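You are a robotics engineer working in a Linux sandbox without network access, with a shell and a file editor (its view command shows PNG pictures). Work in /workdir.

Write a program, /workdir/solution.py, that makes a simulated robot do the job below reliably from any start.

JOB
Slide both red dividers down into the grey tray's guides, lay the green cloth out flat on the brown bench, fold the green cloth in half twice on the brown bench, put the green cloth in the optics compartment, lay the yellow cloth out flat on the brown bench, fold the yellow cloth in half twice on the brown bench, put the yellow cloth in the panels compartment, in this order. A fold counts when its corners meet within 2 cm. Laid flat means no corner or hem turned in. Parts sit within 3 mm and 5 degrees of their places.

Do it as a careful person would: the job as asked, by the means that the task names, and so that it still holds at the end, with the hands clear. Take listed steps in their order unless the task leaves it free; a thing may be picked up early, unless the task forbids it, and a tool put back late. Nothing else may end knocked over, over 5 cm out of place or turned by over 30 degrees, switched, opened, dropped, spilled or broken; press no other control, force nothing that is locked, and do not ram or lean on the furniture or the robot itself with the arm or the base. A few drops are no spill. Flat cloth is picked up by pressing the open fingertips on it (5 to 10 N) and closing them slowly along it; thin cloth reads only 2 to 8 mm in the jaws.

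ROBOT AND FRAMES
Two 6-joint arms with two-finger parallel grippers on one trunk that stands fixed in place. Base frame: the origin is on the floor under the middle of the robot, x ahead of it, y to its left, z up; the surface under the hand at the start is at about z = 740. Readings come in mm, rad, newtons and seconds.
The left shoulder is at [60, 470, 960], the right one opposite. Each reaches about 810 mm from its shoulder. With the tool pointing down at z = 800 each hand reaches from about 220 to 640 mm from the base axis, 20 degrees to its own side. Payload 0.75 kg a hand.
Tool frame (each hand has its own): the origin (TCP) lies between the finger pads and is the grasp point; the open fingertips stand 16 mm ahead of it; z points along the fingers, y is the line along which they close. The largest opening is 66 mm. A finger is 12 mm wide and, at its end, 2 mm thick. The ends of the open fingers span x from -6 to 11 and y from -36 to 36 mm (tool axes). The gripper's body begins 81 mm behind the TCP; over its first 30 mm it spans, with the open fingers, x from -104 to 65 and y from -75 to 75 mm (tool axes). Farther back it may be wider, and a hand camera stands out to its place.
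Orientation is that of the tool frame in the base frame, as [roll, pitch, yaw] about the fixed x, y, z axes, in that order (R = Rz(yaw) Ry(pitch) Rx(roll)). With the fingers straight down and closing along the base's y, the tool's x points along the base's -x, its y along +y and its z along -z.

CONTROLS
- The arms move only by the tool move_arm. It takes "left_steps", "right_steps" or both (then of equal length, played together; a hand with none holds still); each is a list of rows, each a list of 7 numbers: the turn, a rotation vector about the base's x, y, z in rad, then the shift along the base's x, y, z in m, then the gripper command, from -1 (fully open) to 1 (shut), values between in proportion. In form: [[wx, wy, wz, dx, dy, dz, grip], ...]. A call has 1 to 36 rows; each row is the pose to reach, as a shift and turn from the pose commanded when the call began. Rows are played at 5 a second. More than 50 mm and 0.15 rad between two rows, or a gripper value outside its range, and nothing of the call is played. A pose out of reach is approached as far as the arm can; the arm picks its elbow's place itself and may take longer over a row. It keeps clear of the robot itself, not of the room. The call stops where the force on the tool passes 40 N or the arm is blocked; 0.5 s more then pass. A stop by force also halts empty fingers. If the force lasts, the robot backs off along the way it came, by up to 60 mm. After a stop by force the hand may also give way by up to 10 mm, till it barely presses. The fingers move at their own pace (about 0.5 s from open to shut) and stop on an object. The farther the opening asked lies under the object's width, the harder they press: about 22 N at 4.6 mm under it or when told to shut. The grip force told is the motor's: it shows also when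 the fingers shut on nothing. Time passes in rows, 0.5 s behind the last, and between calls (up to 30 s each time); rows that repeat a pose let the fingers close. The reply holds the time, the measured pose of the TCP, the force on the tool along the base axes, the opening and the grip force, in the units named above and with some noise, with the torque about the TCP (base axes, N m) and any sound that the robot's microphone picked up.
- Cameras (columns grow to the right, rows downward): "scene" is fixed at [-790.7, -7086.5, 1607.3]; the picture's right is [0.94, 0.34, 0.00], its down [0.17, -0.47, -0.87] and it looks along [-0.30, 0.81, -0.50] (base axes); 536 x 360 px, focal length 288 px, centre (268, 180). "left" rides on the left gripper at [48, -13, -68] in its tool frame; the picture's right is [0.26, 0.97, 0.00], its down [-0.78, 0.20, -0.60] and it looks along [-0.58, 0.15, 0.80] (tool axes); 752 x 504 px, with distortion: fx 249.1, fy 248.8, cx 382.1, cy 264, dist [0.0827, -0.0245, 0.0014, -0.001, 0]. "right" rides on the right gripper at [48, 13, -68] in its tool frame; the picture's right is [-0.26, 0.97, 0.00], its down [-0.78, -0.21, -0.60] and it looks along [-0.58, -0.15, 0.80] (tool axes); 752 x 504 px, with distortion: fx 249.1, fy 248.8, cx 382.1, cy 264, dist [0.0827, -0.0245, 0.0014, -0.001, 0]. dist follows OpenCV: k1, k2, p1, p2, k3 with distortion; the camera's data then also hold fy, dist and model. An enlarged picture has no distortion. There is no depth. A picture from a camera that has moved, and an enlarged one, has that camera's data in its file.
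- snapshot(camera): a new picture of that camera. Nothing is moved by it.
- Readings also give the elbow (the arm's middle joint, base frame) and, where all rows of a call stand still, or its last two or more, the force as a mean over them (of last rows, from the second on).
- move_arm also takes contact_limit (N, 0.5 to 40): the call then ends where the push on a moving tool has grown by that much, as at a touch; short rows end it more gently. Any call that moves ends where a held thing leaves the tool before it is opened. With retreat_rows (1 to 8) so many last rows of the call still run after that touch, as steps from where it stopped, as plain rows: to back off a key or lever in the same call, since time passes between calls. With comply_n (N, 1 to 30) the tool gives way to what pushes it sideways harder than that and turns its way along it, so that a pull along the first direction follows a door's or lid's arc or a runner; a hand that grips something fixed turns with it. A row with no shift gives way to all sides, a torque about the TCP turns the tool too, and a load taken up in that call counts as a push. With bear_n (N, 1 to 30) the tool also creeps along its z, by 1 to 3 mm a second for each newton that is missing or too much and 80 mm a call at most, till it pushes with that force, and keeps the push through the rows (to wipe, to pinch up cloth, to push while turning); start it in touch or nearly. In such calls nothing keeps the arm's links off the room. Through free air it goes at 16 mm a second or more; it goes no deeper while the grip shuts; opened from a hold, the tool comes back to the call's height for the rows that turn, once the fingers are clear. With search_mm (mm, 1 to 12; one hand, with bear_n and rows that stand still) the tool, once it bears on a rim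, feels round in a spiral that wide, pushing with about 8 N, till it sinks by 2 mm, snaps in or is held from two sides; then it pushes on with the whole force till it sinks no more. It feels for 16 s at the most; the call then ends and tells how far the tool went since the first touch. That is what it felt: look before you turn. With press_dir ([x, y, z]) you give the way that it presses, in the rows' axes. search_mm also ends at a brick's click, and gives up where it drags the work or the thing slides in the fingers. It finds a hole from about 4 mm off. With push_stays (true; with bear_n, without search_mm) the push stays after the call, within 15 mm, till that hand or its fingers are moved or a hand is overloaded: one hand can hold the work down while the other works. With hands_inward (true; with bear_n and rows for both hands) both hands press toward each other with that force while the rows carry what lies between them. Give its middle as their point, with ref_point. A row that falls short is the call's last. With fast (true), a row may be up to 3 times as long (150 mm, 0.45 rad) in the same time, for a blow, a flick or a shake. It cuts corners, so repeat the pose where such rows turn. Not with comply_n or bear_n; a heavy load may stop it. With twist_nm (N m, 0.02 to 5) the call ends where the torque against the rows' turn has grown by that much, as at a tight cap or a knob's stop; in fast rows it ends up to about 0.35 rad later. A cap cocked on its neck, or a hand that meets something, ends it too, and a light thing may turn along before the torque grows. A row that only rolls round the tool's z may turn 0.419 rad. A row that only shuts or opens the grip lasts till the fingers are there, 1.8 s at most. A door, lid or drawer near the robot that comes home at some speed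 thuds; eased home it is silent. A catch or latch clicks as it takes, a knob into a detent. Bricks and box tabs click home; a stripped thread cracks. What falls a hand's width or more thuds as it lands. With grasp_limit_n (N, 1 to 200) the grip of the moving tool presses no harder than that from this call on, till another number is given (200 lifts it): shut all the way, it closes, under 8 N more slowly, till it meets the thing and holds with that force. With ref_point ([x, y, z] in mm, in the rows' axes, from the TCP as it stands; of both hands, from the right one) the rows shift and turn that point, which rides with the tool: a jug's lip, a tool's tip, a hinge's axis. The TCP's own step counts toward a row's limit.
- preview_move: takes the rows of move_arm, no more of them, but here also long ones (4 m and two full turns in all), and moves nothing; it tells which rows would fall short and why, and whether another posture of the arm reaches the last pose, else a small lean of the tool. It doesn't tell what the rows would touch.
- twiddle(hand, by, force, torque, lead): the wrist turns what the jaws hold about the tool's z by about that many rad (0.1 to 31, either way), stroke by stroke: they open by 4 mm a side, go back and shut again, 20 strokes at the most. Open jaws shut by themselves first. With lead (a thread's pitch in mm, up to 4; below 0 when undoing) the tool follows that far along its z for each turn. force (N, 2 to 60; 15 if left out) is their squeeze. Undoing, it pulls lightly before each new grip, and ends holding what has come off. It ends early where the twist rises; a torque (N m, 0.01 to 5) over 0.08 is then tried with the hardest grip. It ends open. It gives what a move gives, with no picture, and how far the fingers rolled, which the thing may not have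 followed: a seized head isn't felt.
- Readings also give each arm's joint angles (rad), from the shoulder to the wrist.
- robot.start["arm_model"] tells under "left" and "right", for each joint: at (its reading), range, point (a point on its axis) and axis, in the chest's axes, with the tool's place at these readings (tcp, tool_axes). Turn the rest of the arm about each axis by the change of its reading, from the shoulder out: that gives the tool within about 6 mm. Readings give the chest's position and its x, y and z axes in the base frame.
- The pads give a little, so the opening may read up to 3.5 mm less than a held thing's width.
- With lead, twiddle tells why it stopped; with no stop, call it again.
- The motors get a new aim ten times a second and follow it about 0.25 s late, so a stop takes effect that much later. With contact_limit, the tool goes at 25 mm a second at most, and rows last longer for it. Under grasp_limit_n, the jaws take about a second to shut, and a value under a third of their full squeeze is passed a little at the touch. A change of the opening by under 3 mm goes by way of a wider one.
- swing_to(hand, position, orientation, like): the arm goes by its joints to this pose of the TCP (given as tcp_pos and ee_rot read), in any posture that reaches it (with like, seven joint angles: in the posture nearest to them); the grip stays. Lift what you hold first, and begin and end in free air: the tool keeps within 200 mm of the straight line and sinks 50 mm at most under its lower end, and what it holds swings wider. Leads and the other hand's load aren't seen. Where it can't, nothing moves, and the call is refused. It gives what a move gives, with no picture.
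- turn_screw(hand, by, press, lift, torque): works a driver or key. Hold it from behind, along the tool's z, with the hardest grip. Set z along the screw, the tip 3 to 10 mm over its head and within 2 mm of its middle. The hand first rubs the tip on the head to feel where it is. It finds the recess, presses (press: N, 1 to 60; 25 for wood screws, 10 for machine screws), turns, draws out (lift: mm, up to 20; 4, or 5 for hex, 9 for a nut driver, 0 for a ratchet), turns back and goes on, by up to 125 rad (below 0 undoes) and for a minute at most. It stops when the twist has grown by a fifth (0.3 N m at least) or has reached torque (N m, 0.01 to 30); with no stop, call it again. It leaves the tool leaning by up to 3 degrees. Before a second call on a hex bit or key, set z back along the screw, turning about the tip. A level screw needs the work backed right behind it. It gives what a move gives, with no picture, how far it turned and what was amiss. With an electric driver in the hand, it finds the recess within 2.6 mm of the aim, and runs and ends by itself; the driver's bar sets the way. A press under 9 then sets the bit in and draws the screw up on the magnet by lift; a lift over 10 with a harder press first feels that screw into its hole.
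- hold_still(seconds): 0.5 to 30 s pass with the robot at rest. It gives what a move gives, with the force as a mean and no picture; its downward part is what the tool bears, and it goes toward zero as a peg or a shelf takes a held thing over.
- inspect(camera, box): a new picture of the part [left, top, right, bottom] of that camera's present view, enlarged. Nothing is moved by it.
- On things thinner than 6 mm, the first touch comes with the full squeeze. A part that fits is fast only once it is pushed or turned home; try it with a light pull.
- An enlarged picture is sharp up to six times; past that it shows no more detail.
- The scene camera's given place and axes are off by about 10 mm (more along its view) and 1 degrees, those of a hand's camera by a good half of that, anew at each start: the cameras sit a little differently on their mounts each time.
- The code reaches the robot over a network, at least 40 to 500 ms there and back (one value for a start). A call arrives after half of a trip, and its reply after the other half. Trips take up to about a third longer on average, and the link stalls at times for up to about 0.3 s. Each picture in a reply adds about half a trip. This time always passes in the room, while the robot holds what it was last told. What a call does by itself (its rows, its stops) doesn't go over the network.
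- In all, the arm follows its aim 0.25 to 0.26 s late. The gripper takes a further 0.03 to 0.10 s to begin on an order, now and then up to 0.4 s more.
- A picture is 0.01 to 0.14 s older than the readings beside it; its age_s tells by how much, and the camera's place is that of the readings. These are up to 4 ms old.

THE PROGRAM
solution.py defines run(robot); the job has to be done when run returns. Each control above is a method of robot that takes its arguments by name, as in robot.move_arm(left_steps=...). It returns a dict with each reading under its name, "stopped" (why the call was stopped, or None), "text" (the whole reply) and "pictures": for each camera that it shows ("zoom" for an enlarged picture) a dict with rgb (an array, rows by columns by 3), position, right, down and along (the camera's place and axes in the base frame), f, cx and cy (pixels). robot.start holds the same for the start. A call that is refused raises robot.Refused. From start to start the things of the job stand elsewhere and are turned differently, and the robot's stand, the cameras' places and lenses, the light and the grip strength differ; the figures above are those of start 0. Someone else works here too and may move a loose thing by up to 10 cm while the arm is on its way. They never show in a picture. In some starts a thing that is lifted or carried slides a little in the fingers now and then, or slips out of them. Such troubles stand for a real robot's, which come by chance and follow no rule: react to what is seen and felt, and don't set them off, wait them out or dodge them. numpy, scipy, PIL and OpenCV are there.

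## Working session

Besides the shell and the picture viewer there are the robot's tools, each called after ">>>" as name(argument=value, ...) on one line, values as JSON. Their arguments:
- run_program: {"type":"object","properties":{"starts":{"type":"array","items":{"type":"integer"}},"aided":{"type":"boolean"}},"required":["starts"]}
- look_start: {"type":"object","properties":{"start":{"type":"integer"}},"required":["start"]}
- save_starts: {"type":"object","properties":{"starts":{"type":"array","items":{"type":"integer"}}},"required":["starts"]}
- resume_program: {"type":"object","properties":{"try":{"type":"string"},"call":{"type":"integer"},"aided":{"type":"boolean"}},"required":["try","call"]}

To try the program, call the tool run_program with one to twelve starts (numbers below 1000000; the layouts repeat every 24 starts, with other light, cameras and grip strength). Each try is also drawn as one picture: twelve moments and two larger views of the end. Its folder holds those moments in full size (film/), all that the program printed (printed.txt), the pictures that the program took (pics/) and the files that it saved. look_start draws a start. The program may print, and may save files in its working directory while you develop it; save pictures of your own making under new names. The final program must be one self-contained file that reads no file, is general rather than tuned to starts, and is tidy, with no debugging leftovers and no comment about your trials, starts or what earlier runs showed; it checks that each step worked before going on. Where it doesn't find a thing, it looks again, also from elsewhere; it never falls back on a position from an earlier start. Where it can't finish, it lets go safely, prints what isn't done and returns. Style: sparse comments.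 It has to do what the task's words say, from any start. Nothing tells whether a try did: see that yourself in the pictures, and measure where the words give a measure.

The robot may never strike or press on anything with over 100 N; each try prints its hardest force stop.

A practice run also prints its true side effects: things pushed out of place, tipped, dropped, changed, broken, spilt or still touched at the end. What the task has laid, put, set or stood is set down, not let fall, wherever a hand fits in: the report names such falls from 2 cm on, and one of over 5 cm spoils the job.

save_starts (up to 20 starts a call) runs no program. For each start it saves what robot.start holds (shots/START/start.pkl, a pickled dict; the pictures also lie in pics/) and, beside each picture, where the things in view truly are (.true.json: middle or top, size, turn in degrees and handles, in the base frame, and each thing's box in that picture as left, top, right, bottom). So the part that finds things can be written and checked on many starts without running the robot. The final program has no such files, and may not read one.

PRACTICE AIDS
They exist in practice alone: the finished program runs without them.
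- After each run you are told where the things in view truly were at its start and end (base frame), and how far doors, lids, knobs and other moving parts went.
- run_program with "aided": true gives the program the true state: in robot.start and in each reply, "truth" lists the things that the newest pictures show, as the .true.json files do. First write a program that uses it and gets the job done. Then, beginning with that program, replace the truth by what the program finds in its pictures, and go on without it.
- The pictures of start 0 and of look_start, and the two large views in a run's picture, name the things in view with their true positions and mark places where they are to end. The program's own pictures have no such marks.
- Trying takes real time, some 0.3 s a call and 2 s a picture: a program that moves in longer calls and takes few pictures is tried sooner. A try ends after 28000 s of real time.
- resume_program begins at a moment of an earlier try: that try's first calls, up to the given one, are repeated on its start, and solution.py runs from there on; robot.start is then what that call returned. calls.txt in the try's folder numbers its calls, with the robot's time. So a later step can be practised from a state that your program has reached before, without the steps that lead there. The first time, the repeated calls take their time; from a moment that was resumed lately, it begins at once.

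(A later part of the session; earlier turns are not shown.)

```bash
cd /workdir; cat src/p7*.py src/p8*.py
```

```text
CLOTH_SIDE = 262.0


class Tip:
    """A point that stands out of a silhouette."""

    def __init__(self, index, xy, outward, angle):
        self.index, self.xy, self.outward, self.angle, self.held = index, xy, outward, angle, False
        # Where a fold crosses a hem the outline is blunt; a corner is square or sharper.
        self.trust = 0.5 * np.clip((2.2 - angle) / 0.55, 0.1, 1)


class Sheet:
    """A cloth's silhouette on the bench, with its outline anticlockwise at every mm."""

    def __init__(self, views, colour, tray, centre, reach=380.0, cell=1.5, height=2.0):
        self.views, self.colour, self.plan = views, colour, Plan(centre, reach, cell)
        cloth, bare = np.zeros((2,) + self.plan.xy.shape[:2], bool)
        on_tray = tray.clearance(self.plan.xy) < 4
        for view in views:
            masks, laid = view.masks(), self.plan.lookup(view, height)
            cloth |= laid(masks[colour])
            bare |= laid(masks["wood"] & ~masks[colour]) | on_tray & laid(~masks[colour] & ~view.fingers(3))
        parts = blobs(opened(cloth & ~bare, 1), 300 / cell ** 2)
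        if not parts:
            raise Failure(f"the {colour} cloth isn't in sight")
        self.mask = parts[0]
        self.outline = evenly_spaced(self.plan.world(max(contours(self.mask, cv2.RETR_EXTERNAL), key=len)[::-1]))
        self.sure = sample(grown(bare, 5 / cell), self.plan.cells(self.outline))
        self.points = self.plan.xy[self.mask]
        self.centre, self.cover = self.points.mean(0), len(self.points) * (cell / CLOTH_SIDE) ** 2

    def tips(self, *first):
        """The outline's convex points: those of the indices given, then the sharpest first."""
        loop, tips = self.outline, []
        chords = [(np.roll(loop, span, 0) - loop, np.roll(loop, -span, 0) - loop) for span in (14, 28)]
        angles = np.mean([(heading(back) - heading(on)) % (2 * np.pi) for back, on in chords], 0)
        for i in [*first, *np.argsort(angles)]:
            if angles[i] > 2.5 and len(tips) > 2:
                break
            if all(abs(wrap(i - tip.index, len(loop))) > 35 for tip in tips):
                tips.append(Tip(i, loop[i], -unit(unit(chords[1][0][i]) + unit(chords[1][1][i])), angles[i]))
        return tips

    def waviness(self, a, b):
        """How far the outline strays from the straight line, from one tip on to another."""
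        part = np.roll(self.outline, -a.index, 0)[:(b.index - a.index) % len(self.outline)]
        return np.abs((part - a.xy) @ across(unit(b.xy - a.xy))).max()

    def measures(self):
        """The corners of its quadrangle, the sides' lengths, and how far the outline keeps off each corner."""
        corners = quadrangle(self.outline)
        return corners, norm(np.roll(corners, -1, 0) - corners), norm(self.outline[:, None] - corners).min(0)

    def edge(self, index):
        """A point of the outline, and the way out of the cloth there."""
        before, point, after = self.outline[(index + np.array([-10, 0, 10])) % len(self.outline)]
        return point, across(unit(before - after))

    def rim_seen(self, view):
        """Where a view shows the cloth's edge against the bench."""
        masks = view.masks()
        pixels = np.vstack([np.zeros((0, 2))] + contours(masks[self.colour]))
        keep = sample(grown(masks["wood"] & ~masks[self.colour], 4) & ~view.fingers(5), pixels) & view.shows(pixels, 3)
        return view.on_plane(pixels[keep], 2.0)[:, :2]

    def motion_seen(self, views, xy, radius, spread, shift=(0.0, 0.0)):
        """How the outline round this point has moved, as a function of points, and how well it fits then."""
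        points = np.vstack([self.rim_seen(view) for view in views])
        points = points[norm(points - xy - shift) < radius]
        points = points[np.unique(np.rint(points / 1.5), axis=0, return_index=True)[1]]
        normals = across(unit(np.roll(self.outline, 3, 0) - np.roll(self.outline, -3, 0)))
        x = start = np.r_[shift, 0]

        def undone(y):
            return xy + (points - xy - y[:2]) @ rot_z(y[2])[:2, :2]

        for scale in (16, 8, 4, 2, 1.5) if len(points) > 15 else ():
            nearest = norm(undone(x)[:, None] - self.outline).argmin(1)
            x = robust_fit(lambda y: ((undone(y) - self.outline[nearest]) * normals[nearest]).sum(1), x, spread,
                           scale, start, 20 / len(points) * max(1, scale / 3) ** 2, steps=2)
        misfit = np.median(norm(undone(x) - self.outline[nearest])) if len(points) > 15 else np.inf
        trace("motion", x[:2], np.degrees(x[2]), misfit, len(points))  #dbg
        return lambda point: xy + x[:2] + rot_z(x[2])[:2, :2] @ (point - xy), misfit


def evenly_spaced(loop):
    loop = gaussian_filter1d(loop, 1.0, axis=0, mode="wrap")
    loop = np.vstack([loop, loop[:1]])
    way = np.r_[0, np.cumsum(norm(np.diff(loop, axis=0)))]
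    at = np.arange(0, way[-1])
    return np.stack([np.interp(at, way, loop[:, 0]), np.interp(at, way, loop[:, 1])], 1)


def quadrangle(outline):
    """The corners of the four lines that follow an outline best: far left, near left, near right, far right."""
    centre, yaw, half = rectangle(outline)
    if abs(yaw) > np.pi / 4:
        yaw, half = wrap(yaw, np.pi / 2), half[::-1]
    lines = []
    for k in range(4):
        normal = direction(yaw + k * np.pi / 2)
        along, out = (outline - centre) @ across(normal), (outline - centre) @ normal
        keep = (np.abs(along) < 0.85 * half[1 - k % 2]) & (out > 0.6 * half[k % 2])
        x = vec(half[k % 2], 0)
        for scale in (10, 4, 2):
            x = robust_fit(lambda y: out[keep] - y[0] - y[1] * along[keep], x, [50, 0.3], scale, prior=x)
        lines.append(np.r_[normal - x[1] * across(normal), x[0]])
    return np.array([centre + np.linalg.solve([a[:2], b[:2]], [a[2], b[2]]) for a, b in zip(lines, lines[1:] + lines[:1])])


def overshoot(outline, corners):
    """How far an outline stands out of a quadrangle."""
    return ((corners - outline[:, None]) * across(unit(np.roll(corners, -1, 0) - corners))).sum(2).max()


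def hang_length(view, colour, top):
    """How far a cloth hangs below the point that holds it."""
    parts = blobs(view.masks()[colour], 60)
    if not parts:
        raise Failure(f"the {colour} cloth isn't in sight")
    rays, facing = view.rays(np.vstack(contours(parts[0]))) @ view.R.T, unit((top - view.p) * [1, 1, 0])
    points = view.p + rays * ((top - view.p) @ facing / np.maximum(rays @ facing, 1e-3))[:, None]
    return top[2] - points[:, 2].min()
PINCH_PUSH, SMOOTH_PUSH = 7.0, 5.0
SCOOP_GAP = 8.0
MOST_TILT = 0.3
LIFTED_X = 385.0
CORNER_INSET = 13
# How deep a hem, the doubled cloth's end and the folded cloth are scooped, and how far they then stand out of the hand.
HEM_DEPTH, HEM_OVERHANG = 24.0, 17.0
END_DEPTH, END_OVERHANG = 26.0, 6.0
PACK_DEPTH, PACK_OVERHANG = 20.0, 14.0


class Grip:
    """A way to take cloth: the open fingers stand either side of xy, along the line jaw.

    In a scoop the finger that jaw points to stands a step lower, on the bare bench, and pushes the
    edge, with all its layers, against the other one. Fingers that both stand on cloth take its top layer.
    """

    def __init__(self, xy, jaw, opening, strictness=1.0, steps=(0.0, 0.0), facing=(0.0, 0.0), trust=0.0):
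        self.xy, self.jaw, self.opening, self.strictness, self.steps = xy, jaw, opening, strictness, steps
        self.facing, self.trust, self.scoops = facing, trust, any(steps)


def scoop(edge, outward, depth, facing=(0.0, 0.0), steps=(1.0, 0.0)):
    return Grip(edge - outward * (depth - SCOOP_GAP) / 2, outward, depth + SCOOP_GAP, 3.5, steps, facing, 1.0)


def tilt_turn(outward, step, opening):
    """The turn that sets the outer finger this step lower."""
    return rot(min(step / max(opening, 1), MOST_TILT) * np.cross(UP, outward))


def hem_grips(sheet, first, last):
    """Scoops at both ends of the hem between these indices of the outline, the hands facing each other."""
    along, grips = unit(sheet.outline[last] - sheet.outline[first]), []
    for index, way in ((first, 1), (last, -1)):
        edge, outward = sheet.edge(index + way * CORNER_INSET)[0], sheet.edge(index + way * 24)[1]
        grips.append(scoop(edge, unit(outward - across(along)), HEM_DEPTH, way * along))
    return grips


def tip_grip(tip):
    return Grip(tip.xy - 15 * tip.outward, across(tip.outward), 38, trust=tip.trust)


def top_grip(tip):
    return Grip(tip.xy - 38 * tip.outward, across(tip.outward), 44, 0.5, trust=tip.trust)


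class Hands:
    """The ways of taking, carrying and laying down cloth."""

    def __init__(self, cell):
        self.cell = cell

    def grip_poses(self, arm, grip):
        """Costs and poses with the jaws level, as near to the grip's line as the reach allows."""
        tip, facing, options = raised(grip.xy), heading(across(grip.jaw)), []
        for yaw in facing + np.arange(24) * np.pi / 12:
            for lean in (0, 0.15, -0.15, 0.3, -0.3, 0.45, -0.45, 0.6, -0.6):
                cost = grip.strictness * abs(wrap(yaw - facing, np.pi)) + 1.5 * abs(abs(lean) - 0.3 * (not grip.scoops)) \
                    + 0.15 * abs(wrap(yaw - arm.bearing(tip)))
                R = tool_rotation(yaw, lean * direction(yaw))
                if cost < 3.6 and direction(yaw) @ grip.facing >= 0 and min(arm.ease(tip, R), arm.ease(tip + 30 * UP, R)) > 0.25 \
                        and self.can_stand(tip, R, grip.opening):
                    options.append((cost, tip, R))
        return sorted(options, key=lambda option: option[0])

    def can_stand(self, tip, R, opening):
        """Whether both fingers are on the bench or in the tray, with nothing of the hand on the tray's rim."""
        scene = self.cell.scene
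        fingers = tip + np.array([[x, side * (opening / 2 + y), z] for side in (1, -1)
                                  for x, y, z in ((5, 2, 0), (-5, 2, 0), (-20, 17, -38), (13, 17, -38))]) @ R.T
        body = tip + np.array([[x, y, -97] for x in (-104, 65) for y in (-60, 0, 60)]) @ R.T
        gaps = scene.tray.clearance(fingers)
        return (gaps.min() > 4 or gaps.max() < -8) and scene.bench.clearance(fingers[[0, 1, 4, 5]]).max() < 2 \
            and np.maximum(scene.tray.clearance(body), body[:, 2] - BENCH_Z - 50).min() > 4

    def plan(self, grips):
        """The cost of the best poses for these grips that keep the arms apart, and the poses; or None."""
        cell = self.cell
        left, right = ([(cost, (tip, R), arm.spheres(tip, R)) for cost, tip, R in
                        (self.grip_poses(arm, grips[arm])[:40] if arm in grips else [(0, *cell.rest_pose(arm))])]
                       for arm in cell.arms)
        for a, b in sorted(((a, b) for a in left for b in right), key=lambda pair: pair[0][0] + pair[1][0]):
            if spheres_gap(a[2], b[2]) > 25:
                return a[0] + b[0], {arm: pose for arm, pose in zip(cell.arms, (a[1], b[1])) if arm in grips}
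        return None

    def take(self, grips, sheet=None, floor=0.0):
        """Takes the cloth with these grips; a hand that misses tries again, wider.

        Given the sheet, a close look first makes sure that it still lies as it did.
        """
        cell, plan = self.cell, self.plan(grips)
        if not plan:
            raise Failure("the cloth is out of reach")
        idle = {arm: cell.rest_pose(arm) for arm in cell.arms}
        for wider in (0, 5, 12):
            poses, openings, outwards = {}, {}, {}
            for arm, (tip, R) in plan[1].items():
                if not wider or not self.holds(arm):
                    outward = outwards[arm] = grips[arm].scoops * np.sign(R[:2, 1] @ grips[arm].jaw) * R[:, 1]
                    openings[arm] = min(grips[arm].opening + wider, MAX_OPENING)
                    poses[arm] = tip + floor * UP - outward * wider / 2, tilt_turn(outward, grips[arm].steps[0], openings[arm]) @ R
            if poses:
                cell.go(idle | {arm: (tip + 30 * UP, R, openings[arm]) for arm, (tip, R) in poses.items()}, height=90, rest=1)
                if sheet:
                    poses = {arm: (tip + self.shift(sheet, arm, tip), R) for arm, (tip, R) in poses.items()}
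                self.pinch(poses, outwards, {arm: grips[arm].steps for arm in poses})
            idle = {}
        trace_miss(self, grips)  #dbg
        self.check_hold(grips)

    def shift(self, sheet, arm, tip):
        moved, misfit = sheet.motion_seen([self.cell.snap(arm)], tip[:2], 40, [4, 4, 0.02])
        shift = moved(tip[:2]) - tip[:2]
        if misfit > 4 or norm(shift) > 16:
            raise Failure("the cloth has moved")
        return np.r_[shift, 0]

    def pinch(self, poses, outwards, steps):
        """Presses the open fingertips down, closes them, in a scoop toward the inner one, and lifts a little."""
        cell, above = self.cell, {arm: (tip + 12 * UP, R) for arm, (tip, R) in poses.items()}
        cell.move({arm: [pose] for arm, pose in above.items()}, step=14, rest=1)
        cell.settle(above, within=1.3, tries=2)
        cell.move({arm: [(tip + (2 + 5 * norm(R[:2, 2])) * UP, R)] for arm, (tip, R) in poses.items()},
                  step=5, rest=2, push=PINCH_PUSH)
        slides, tracks = {arm: -outwards[arm] * arm.opening / 2 for arm in poses}, {arm: [] for arm in poses}
        rows = max(int(arm.opening / (2.7 if any(steps[arm]) else 5)) for arm in poses)
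        for arm in poses:
            level = tilt_turn(outwards[arm], outwards[arm] @ arm.pose[1][:, 1] * -arm.pose[1][2, 1], 1).T @ arm.read_R
            for share in np.minimum(np.arange(1, rows + 3) / rows, 1):
                R = tilt_turn(outwards[arm], np.interp(share, [0, 1], steps[arm]), max((1 - share) * arm.opening, 12)) @ level
                tracks[arm].append((arm.read_p + share * slides[arm] + (arm.read_R - R) @ TIP, R, (1 - share) * arm.opening, PINCH_PUSH))
        cell.play(tracks)
        trace("closed", [((arm.tip - poses[arm][0] - slides[arm]).round(1).tolist(), arm.width) for arm in poses])  #dbg
        cell.move({arm: [(tip + 1.2 * slides[arm] + 20 * UP, R)] for arm, (tip, R) in poses.items()}, step=7, rest=1)
        trace("took", [(arm.name[0], arm.width, int(np.degrees(yaw_and_lean(R)[0])), round(float(norm(yaw_and_lean(R)[1])), 2)) for arm, (tip, R) in poses.items()])  #dbg

    @staticmethod
    def holds(arm):
        return arm.opening == 0 and arm.width > 0.5

    def check_hold(self, arms):
        for arm in arms:
            if not self.holds(arm):
                raise Failure(f"the {arm.name} hand doesn't hold the cloth")

    @staticmethod
    def held_pose(arm, tip, yaw, lean=(0.0, 0.0), wanted=0.6):
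        lean = min(lean[0], (tip[0] - STAND_FRONT - 94) / 100), lean[1]
        R = arm.reaching(tip, yaw, max_lean=0.95, lean=lean, wanted=wanted)
        if R is None:
            raise Failure(f"the cloth is out of the {arm.name} hand's reach")
        return tip, R

    def release(self, arms, outward, sweep=20.0):
        """Opens toward the held edge, then wipes it over while rising."""
        paths, outward = {}, np.r_[outward, 0]
        for arm in arms:
            tip, R = arm.pose
            opened_at = tip + 9 * outward + 2 * UP
            paths[arm] = [(*self.held_pose(arm, opened_at + shift, *yaw_and_lean(R), wanted=0.3), 20)
                          for shift in (0, sweep * outward + 12 * UP, sweep * outward + 60 * UP)]
        self.cell.move({arm: path[:1] for arm, path in paths.items()}, step=3.5, rest=1)
        self.cell.move({arm: path[1:] for arm, path in paths.items()}, step=11)

    def smooth(self, poses, outwards, reach=34.0):
        """Holds the cloth down with one finger while the other one strokes its edge flat."""
        cell = self.cell
        ways = {arm: np.sign(R[:2, 1] @ outwards[arm]) * R[:, 1] for arm, (_, R) in poses.items()}
        poses = {arm: (tip, tilt_turn(ways[arm], -2.5, reach) @ R) for arm, (tip, R) in poses.items()}
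        cell.move({arm: [(tip + 35 * UP, R, 0), (tip + 12 * UP, R)] for arm, (tip, R) in poses.items()}, step=14, rest=1)
        cell.move({arm: [(tip + (3 + 5 * norm(R[:2, 2])) * UP, R)] for arm, (tip, R) in poses.items()}, step=5, rest=2, push=SMOOTH_PUSH)
        openings = np.minimum(np.arange(5, reach + 12, 5), reach)
        cell.play({arm: [(arm.read_p + (ways[arm] / 2 + 0.03 * UP) * w, arm.read_R, w, SMOOTH_PUSH) for w in openings] for arm in poses})
        cell.move({arm: [(arm.tip + 40 * UP, R)] for arm, (tip, R) in poses.items()}, step=12)

    def smooth_here(self, spots, outward):
        """Smooths from these spots, with the hands turned as they are."""
        poses = {}
        for arm, xy in spots.items():
            yaw = yaw_and_lean(arm.pose[1])[0]
            R = arm.reaching(raised(xy), yaw, wanted=0.25, outward=direction(yaw) * np.sign(direction(yaw - arm.bearing(xy))[0]))
            if R is not None:
                poses[arm] = raised(xy), R
        if poses:
            self.smooth(poses, dict.fromkeys(poses, outward))

    def pair_poses(self, middle, span, yaws, turn=0.0, lean=(0.0, 0.0)):
        """Both hands this far apart, the left one at left when turn is 0, their fingers leaning inward."""
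        way = across(direction(turn))
        for inward in np.interp(span, [140, 230], [0.5, 0.2]) + np.arange(5) * 0.1:
            poses = {arm: self.held_pose(arm, middle + np.r_[way, 0] * arm.side * span / 2, yaws[arm],
                                         np.array(lean) - way * arm.side * inward) for arm in self.cell.arms}
            if hands_gap(*poses.values()) > 22:
                break
        return poses

    def move_pair(self, steps, **options):
        self.cell.move({arm: [poses[arm] for poses in steps] for arm in self.cell.arms}, **options)

    def lift_pair(self, middle):
        """Carries what both hands hold to hang across the robot's front; gives the hands' yaws there."""
        left, right = arms = self.cell.arms
        start, span = (left.tip + right.tip) / 2, norm(left.tip - right.tip)
        turn = wrap(heading(left.tip - right.tip) - np.pi / 2)
        now = {arm: arm.bearing(arm.tip) + wrap(yaw_and_lean(arm.pose[1])[0] - arm.bearing(arm.tip)) for arm in arms}
        rise = {arm: self.held_pose(arm, raised(arm.tip, 70), *yaw_and_lean(arm.pose[1])) for arm in arms}
        for kept in (1, 0.6, 0.3, 0):
            yaws = {arm: arm.side * np.clip(arm.side * kept * (now[arm] - turn), -2.4, 0.9) for arm in arms}
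            with suppress(Failure):
                steps = [self.pair_poses(start + (middle - start) * vec(share, share, high), span,
                                         {arm: now[arm] + share * (yaws[arm] - now[arm]) for arm in arms}, turn * (1 - share))
                         for share, high in ((0.15, 0.6), (0.45, 0.9), (0.75, 1), (1, 1))]
                self.move_pair([rise] + steps, step=26)
                trace("lifted", kept, np.degrees([turn, *yaws.values()]).round(), span, left.width, right.width)  #dbg
                return yaws
        raise Failure("the hands can't lift the cloth together")

    def pair_way(self, way, y, yaws):
        """Poses along (x, height, forward lean), with the hands turned toward the front if they must be."""
        span = norm(self.cell.left.tip - self.cell.right.tip)
        for share in (1, 0.6, 0.3, 0):
            with suppress(Failure):
                steps = [self.pair_poses(raised((x, y), height), span, {arm: share * yaws[arm] for arm in yaws}, lean=(lean, 0))
                         for x, height, lean in way]
                if min(hands_gap(*poses.values()) for poses in steps) > 10:
                    return steps
        raise Failure("the hands can't lay the cloth together")

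    def fling(self, y, near, yaws):
        """Swings the hanging cloth forward and brings it down toward the robot, trailing."""
        steps = self.pair_way([(LIFTED_X, 300, 0.4), (505, 300, 0.45), (628, 300, 0.5), (628, 300, 0.5), (540, 217, 0.5),
                               (451, 133, 0.5), (near + 70, 50, 0.4), (near + 22, 16, 0.15), (near, 10, 0)], y, yaws)
        self.move_pair(steps[:1], rest=2)
        self.move_pair(steps[1:-2], step=140, turn=0.4, fast=True)
        self.move_pair(steps[-2:], step=18, rest=1)

    def drape(self, y, edge, far, yaws):
        """Lets the cloth down in front of the bench and draws it up over the edge, so that it trails flat."""
        steps = self.pair_way([(edge - 28, 300, -0.4), (edge - 20, 165, -0.5), (edge + 45, 85, -0.5), (edge + 130, 38, -0.35),
                               (far - 30, 16, -0.1), (far, 11, 0)], y, yaws)
        self.move_pair(steps, step=26, rest=1)

    def stretch(self, most):
        """Draws the hands apart step by step till the cloth holds them back."""
        left, right = arms = self.cell.arms
        way, span = unit(left.tip - right.tip), norm(left.tip - right.tip)
        if span > most - 12:
            return
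        for _ in range(14):
            self.cell.move({arm: [(arm.tip + arm.side * 9 * way, arm.pose[1])] for arm in arms}, step=5)
            before, span = span, norm(left.tip - right.tip)
            if span - before < 9 or span > most - 9 or not all(map(self.holds, arms)):
                break
        self.cell.move({arm: [(arm.tip - arm.side * (18 - span + before) / 2 * way, arm.pose[1])] for arm in arms})
        trace("stretch", span, norm(left.tip - right.tip), left.width, right.width)  #dbg
```

```bash
cd /workdir; cat src/p9*.py
```

```text
class Spreader:
    """Finds one cloth and brings it to lie flat in front of the robot."""

    def __init__(self, cell, colour, views):
        self.cell, self.colour, self.hands = cell, colour, Hands(cell)
        self.edge = cell.scene.bench.corners()[:, 0].min()
        self.random = np.random.default_rng(0)
        # Where the hands last let go, and how likely it was a corner that they held.
        self.marks = []
        self.best, self.stale, self.missed, self.strokes = 0.0, 0, 0, 0
        self.locate(views)

    def locate(self, views):
        scene = self.cell.scene
        self.where = Sheet(views, self.colour, scene.tray, scene.bench.centre, reach=(400, 650), cell=4, height=10).centre

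    def beside_tray(self, width):
        """The y nearest to the robot's middle at which something this wide lies clear of the tray."""
        return max(self.cell.scene.tray.corners()[:, 1].max() + 25 + width / 2, 0)

    @property
    def place(self):
        """The middle of the flat cloth."""
        return vec(max(self.edge + 13, 280) + CLOTH_SIDE / 2, self.beside_tray(CLOTH_SIDE))

    def look(self, reach=230):
        """The cloth as both cameras see it from above."""
        cell = self.cell
        for attempt in range(4):
            cell.go({arm: (*cell.viewpoint(arm, raised(self.where)), MAX_OPENING) for arm in cell.arms}, rest=1)
            views = [cell.snap(arm, ring(self.where, reach) if reach < 400 else None) for arm in cell.arms]
            try:
                sheet = Sheet(views, self.colour, cell.scene.tray, self.where)
            except Failure:
                self.locate(cell.look_round())
            else:
                inside = norm(sheet.outline - self.where).max() < reach + 10
                self.where = sheet.centre
                if inside or sheet.sure.mean() > 0.97 or attempt > 1:
                    trace_sheet(self, sheet)  #dbg
                    return sheet
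            reach = 400
        raise Failure(f"the {self.colour} cloth isn't in sight")

    def rated_tips(self, sheet):
        """The tips. What hung lowest is a corner, and now lies farthest from where the hands let go."""
        first = []
        if self.marks:
            offsets, span = sheet.outline - self.marks[0][0], self.marks[-1][0] - self.marks[0][0]
            first = [np.argmax(np.abs(offsets @ across(span)) if span.any() else norm(offsets))]
        tips = sheet.tips(*first)
        for xy, trust in self.marks:
            tip = min(tips, key=lambda tip: norm(tip.xy - xy))
            if norm(tip.xy - xy) < 75:
                tip.trust, tip.held = max(0.8 * trust, 0.2) * np.interp(tip.angle, [1.8, 2.4], [1, 0.5]), True
        if first and not tips[0].held:
            tips[0].trust = np.interp(tips[0].angle, [1.9, 2.5], [1, 0.5])
        return tips[:7]

    def choose_pair(self, sheet, least, doubt):
        """Grips at the two tips that are most likely the ends of one hem, or None."""
        options, doubled = [], sheet.cover < 0.58
        for a, b in permutations(self.rated_tips(sheet), 2):
            length, stray = norm(b.xy - a.xy), sheet.waviness(a, b)
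            # A square corner of a doubled cloth may be two corners.
            grips = [(top_grip if doubled and tip.angle > 1.25 and not tip.held else tip_grip)(tip) for tip in (a, b)]
            worth = a.trust * b.trust * np.interp(length, [140, 200, 245, 280, 310], [0.3, 0.7, 1, 1, 0.6])
            flaws = stray / 30 + abs(length - CLOTH_SIDE) / 40 + np.maximum(vec(a.angle, b.angle) - 1.75, 0).sum()
            if a.held and b.held and doubled:
                worth *= 0.3
            elif flaws < 2 and doubled:
                worth += (2 - flaws) * max(a.trust, b.trust) / 2
            elif flaws < 2 and min(a.angle, b.angle) > 1.0:
                options.append((worth + 2 - flaws, hem_grips(sheet, a.index, b.index)))
            options.append((worth, grips))
        options = [(worth * np.exp(doubt * self.random.normal()), grips) for worth, grips in options
                   if worth > least and norm(grips[0].xy - grips[1].xy) > 135]
        for worth, grips in sorted(options, key=lambda option: -option[0])[:10]:
            choices = [dict(zip(self.cell.arms, order)) for order in (grips, grips[::-1])
                       if unit(order[0].xy - order[1].xy)[1] > -0.35]
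            plans = [(plan[0], choice) for choice in choices for plan in [self.hands.plan(choice)] if plan]
            trace("pair" if plans else "no way", worth, [(g.xy.round().tolist(), g.opening, round(float(g.trust), 2)) for g in grips])  #dbg
            if plans:
                return min(plans, key=lambda plan: plan[0])[1]
        return None

    def lay(self, grips, sheet):
        """Lifts the cloth with both hands and lays it down, in the direction that doesn't turn a held hem over."""
        cell, hands = self.cell, self.hands
        left, right = (grips[arm] for arm in cell.arms)
        by_hem = left.scoops
        outward = vec(-1 if by_hem and left.jaw @ across(left.xy - right.xy) > 0 else 1, 0)
        hands.take(grips, sheet if by_hem else None)
        trace_cloth(self, "took")  #dbg
        self.marks = []
        yaws = hands.lift_pair(raised((LIFTED_X, self.place[1]), 300))
        hands.check_hold(grips)
        if by_hem:
            yaws = {arm: -arm.side * np.pi / 2 for arm in yaws}
        hands.stretch(CLOTH_SIDE - 2 * CORNER_INSET if by_hem else 1.35 * CLOTH_SIDE)
        hands.check_hold(grips)
        y = self.beside_tray(norm(cell.left.tip - cell.right.tip) + (2 * CORNER_INSET if by_hem else 70))
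        x = self.place[0] + outward[0] * (CLOTH_SIDE / 2 - HEM_DEPTH + 2) if by_hem else self.edge + 300
        if outward[0] > 0:
            hands.drape(y, self.edge, x, yaws)
        else:
            hands.fling(y, x, yaws)
        trace_cloth(self, f"laid {outward[0]}")  #dbg
        self.marks = [(arm.tip[:2], grips[arm].trust) for arm in cell.arms]
        self.where = vec(x, y) - 105 * outward
        hands.release(cell.arms, outward, 12)

    def lift_by_tip(self, sheet, arm, missed=0):
        """Takes a tip with one hand, or a heap by its middle, and lifts the cloth clear of the bench."""
        tray = self.cell.scene.tray
        tips = sorted(self.rated_tips(sheet), key=lambda tip: -tip.trust * norm(tip.xy - sheet.centre) * self.random.uniform(1, 1.3))
        grips = [(top_grip if missed % 2 or tip.angle > 1.3 else tip_grip)(tip) for tip in tips]
        spots = [sheet.centre] + [(sheet.centre + tip.xy) / 2 for tip in tips]
        if tray.clearance(sheet.centre) < 30:
            spots = sorted(sheet.points[::7], key=lambda xy: norm(compartments(tray) - xy).min())[:1] + spots
        heap = [Grip(xy, across(direction(arm.bearing(xy))), 60, 0.3) for xy in spots]
        for grip in heap + grips if missed > 1 or tray.clearance(sheet.centre) < 0 else grips + heap:
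            in_tray = tray.clearance(grip.xy) < 0
            if (not in_tray or norm(compartments(tray) - grip.xy).min() < 40) and self.hands.plan({arm: grip}):
                break
        else:
            raise Failure(f"the {self.colour} cloth is out of reach")
        self.hands.take({arm: grip}, floor=in_tray * (TRAY_FLOOR - BENCH_Z))
        self.marks = []
        inward = arm.shoulder[:2] + direction(arm.bearing(arm.tip)) * np.clip(norm((arm.tip - arm.shoulder)[:2]), 330, 560)
        inward[0] = max(inward[0], self.edge + 90)
        self.cell.move({arm: [self.hands.held_pose(arm, raised(arm.tip, 170), *yaw_and_lean(arm.pose[1])),
                              self.hands.held_pose(arm, raised(inward, 365), arm.bearing(arm.tip))]}, step=30)
        self.hands.check_hold([arm])
        return grip.trust

    def draw_out(self, arm, trust=0.3):
        """Lays the cloth that hangs from this hand out in a line that both hands reach."""
        cell, hands, way = self.cell, self.hands, vec(0, arm.side)
        start = vec(self.place[0] - 5, self.beside_tray(200) - 85 if arm is cell.left else self.beside_tray(400) + 130)
        top = raised(start, 365)
        cell.move({arm: [hands.held_pose(arm, raised(arm.tip, 365), arm.bearing(arm.tip)), hands.held_pose(arm, top, arm.bearing(top))],
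                   cell.other(arm): [(*cell.viewpoint(cell.other(arm), raised(start, 110), height=300, back=350), MAX_OPENING)]},
                  step=30, rest=3)
        hands.check_hold([arm])
        length = np.clip(hang_length(cell.snap(cell.other(arm)), self.colour, arm.tip), 170, 360)
        trace("hang", length, true_cloth(self.colour) and I(arm.tip[2] - true_cloth(self.colour)[0][:, 2]))  #dbg
        path = [(0, min(length + 15, 365)), (25, length - 20), (0.6 * length, 0.42 * length), (length, 30), (length + 25, 8)]
        cell.move({arm: [hands.held_pose(arm, raised(start + way * far, height), arm.bearing(start), -0.4 * way * far / length)
                         for far, height in path]}, step=22, rest=1)
        self.marks = [(arm.tip[:2], trust)]
        self.where = start + way * (length / 2 + 25)
        hands.release([arm], way)

    def make_room(self, other_cloth):
        """Moves this cloth out of the way of the work on the other one."""
        cell, arm = self.cell, self.cell.left
        zones = [Box(raised((self.place[0] + 100, self.beside_tray(400))), np.eye(3), [265, 195, 1]),
                 Box(raised(self.place + [-20, 140]), np.eye(3), [90, 200, 1])]
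        for attempt in range(5):
            sheet = self.look()
            if min(zone.clearance(sheet.outline).min() for zone in zones) > 10 - 15 * attempt:
                return
            grid = Plan(cell.scene.bench.centre, (350, 600), 15).xy.reshape(-1, 2)
            grid = grid[np.abs(norm(grid - arm.shoulder[:2]) - 490) < 130]
            room = np.min([zone.clearance(grid) for zone in zones]
                          + [norm(grid - other_cloth) - 90, -cell.scene.bench.clearance(grid)], 0)
            goal = grid[np.argmax(np.minimum(room, 150) - 0.05 * norm(grid - self.place))]
            trace("park", goal, room.max())  #dbg
            try:
                self.lift_by_tip(sheet, arm, attempt)
                cell.move({arm: [self.hands.held_pose(arm, raised(goal, height), arm.bearing(goal))
                                 for height in (365, 365, 365, 200, 20)]}, step=22, rest=1)
                self.where = goal
            except Failure as failure:
                trace_failure(failure)  #dbg
            self.put_down()

    def lies_square(self, sheet):
        return sheet.cover > 0.94 and np.abs(sheet.measures()[1] - CLOTH_SIDE).max() < 13.5 \
            and norm(sheet.centre - self.place) < 28

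    def lies_flat(self, sheet):
        return self.lies_square(sheet) and sheet.measures()[2].max() < 9

    def smooth_corners(self, sheet):
        """Strokes out the corners that are turned in."""
        cell, (corners, _, gaps) = self.cell, sheet.measures()
        for pair in ((0, 3), (1, 2)):
            grips, reach = {}, min(2.2 * gaps[list(pair)].max() + 14, 62)
            for arm, i in zip(cell.arms, pair):
                if gaps[i] >= 8:
                    outward = unit(corners[i] - sheet.centre)
                    grips[arm] = Grip(corners[i] - reach * outward, outward, reach, 2.5, (1.0, 0.0))
            plan = grips and self.hands.plan(grips)
            if plan:
                cell.go({arm: cell.rest_pose(arm) for arm in cell.arms}
                        | {arm: (tip + 45 * UP, R, 0) for arm, (tip, R) in plan[1].items()}, height=90)
                self.hands.smooth(plan[1], {arm: grip.jaw for arm, grip in grips.items()}, reach + 4)
                trace_cloth(self, "smoothed")  #dbg

    def spread(self, sheet):
        """One step toward lying flat."""
        cell = self.cell
        if not self.strokes and not self.missed and self.lies_square(sheet):
            self.strokes = 1
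            return self.smooth_corners(sheet)
        self.strokes = 0
        self.best, self.stale = (sheet.cover, 0) if sheet.cover > self.best + 0.03 else (self.best, self.stale + 1)
        astray = cell.scene.bench.clearance(sheet.outline).max() > 15 or cell.scene.tray.clearance(sheet.centre) < 30
        grips = None
        if sheet.cover > 0.33 or self.marks:
            least = 0.12 if self.stale < 4 or sheet.cover > 0.7 else 0.9
            grips = self.choose_pair(sheet, least, 0.07 * self.stale + 0.3 * self.missed)
        if grips:
            return self.lay(grips, sheet)
        arm = cell.left if sheet.centre[1] > -60 else cell.right
        self.draw_out(arm, self.lift_by_tip(sheet, arm, self.missed + astray))
        self.best = 0.0

    def put_down(self):
        """Lowers whatever the hands hold to the bench, and lets go."""
        cell, hands = self.cell, self.hands
        holding = [arm for arm in cell.arms if hands.holds(arm)]
        with suppress(Failure):
            if len(holding) == 1 and holding[0].tip[2] > BENCH_Z + 150:
                return self.draw_out(holding[0])
        if holding:
            middle = np.mean([arm.tip for arm in holding], 0)
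            shift = vec(max(self.edge + 0.6 * (middle[2] - BENCH_Z) - middle[0], 0), 0, 0)
            self.where = (middle + shift)[:2]
            with suppress(Failure):
                cell.move({arm: [hands.held_pose(arm, tip, *yaw_and_lean(arm.pose[1])) for tip in
                                 (arm.tip + shift, raised(arm.tip + shift, 14 + 40 * (cell.scene.tray.clearance(arm.tip) < 25)))]
                           for arm in holding}, step=22)
        cell.let_go()
```

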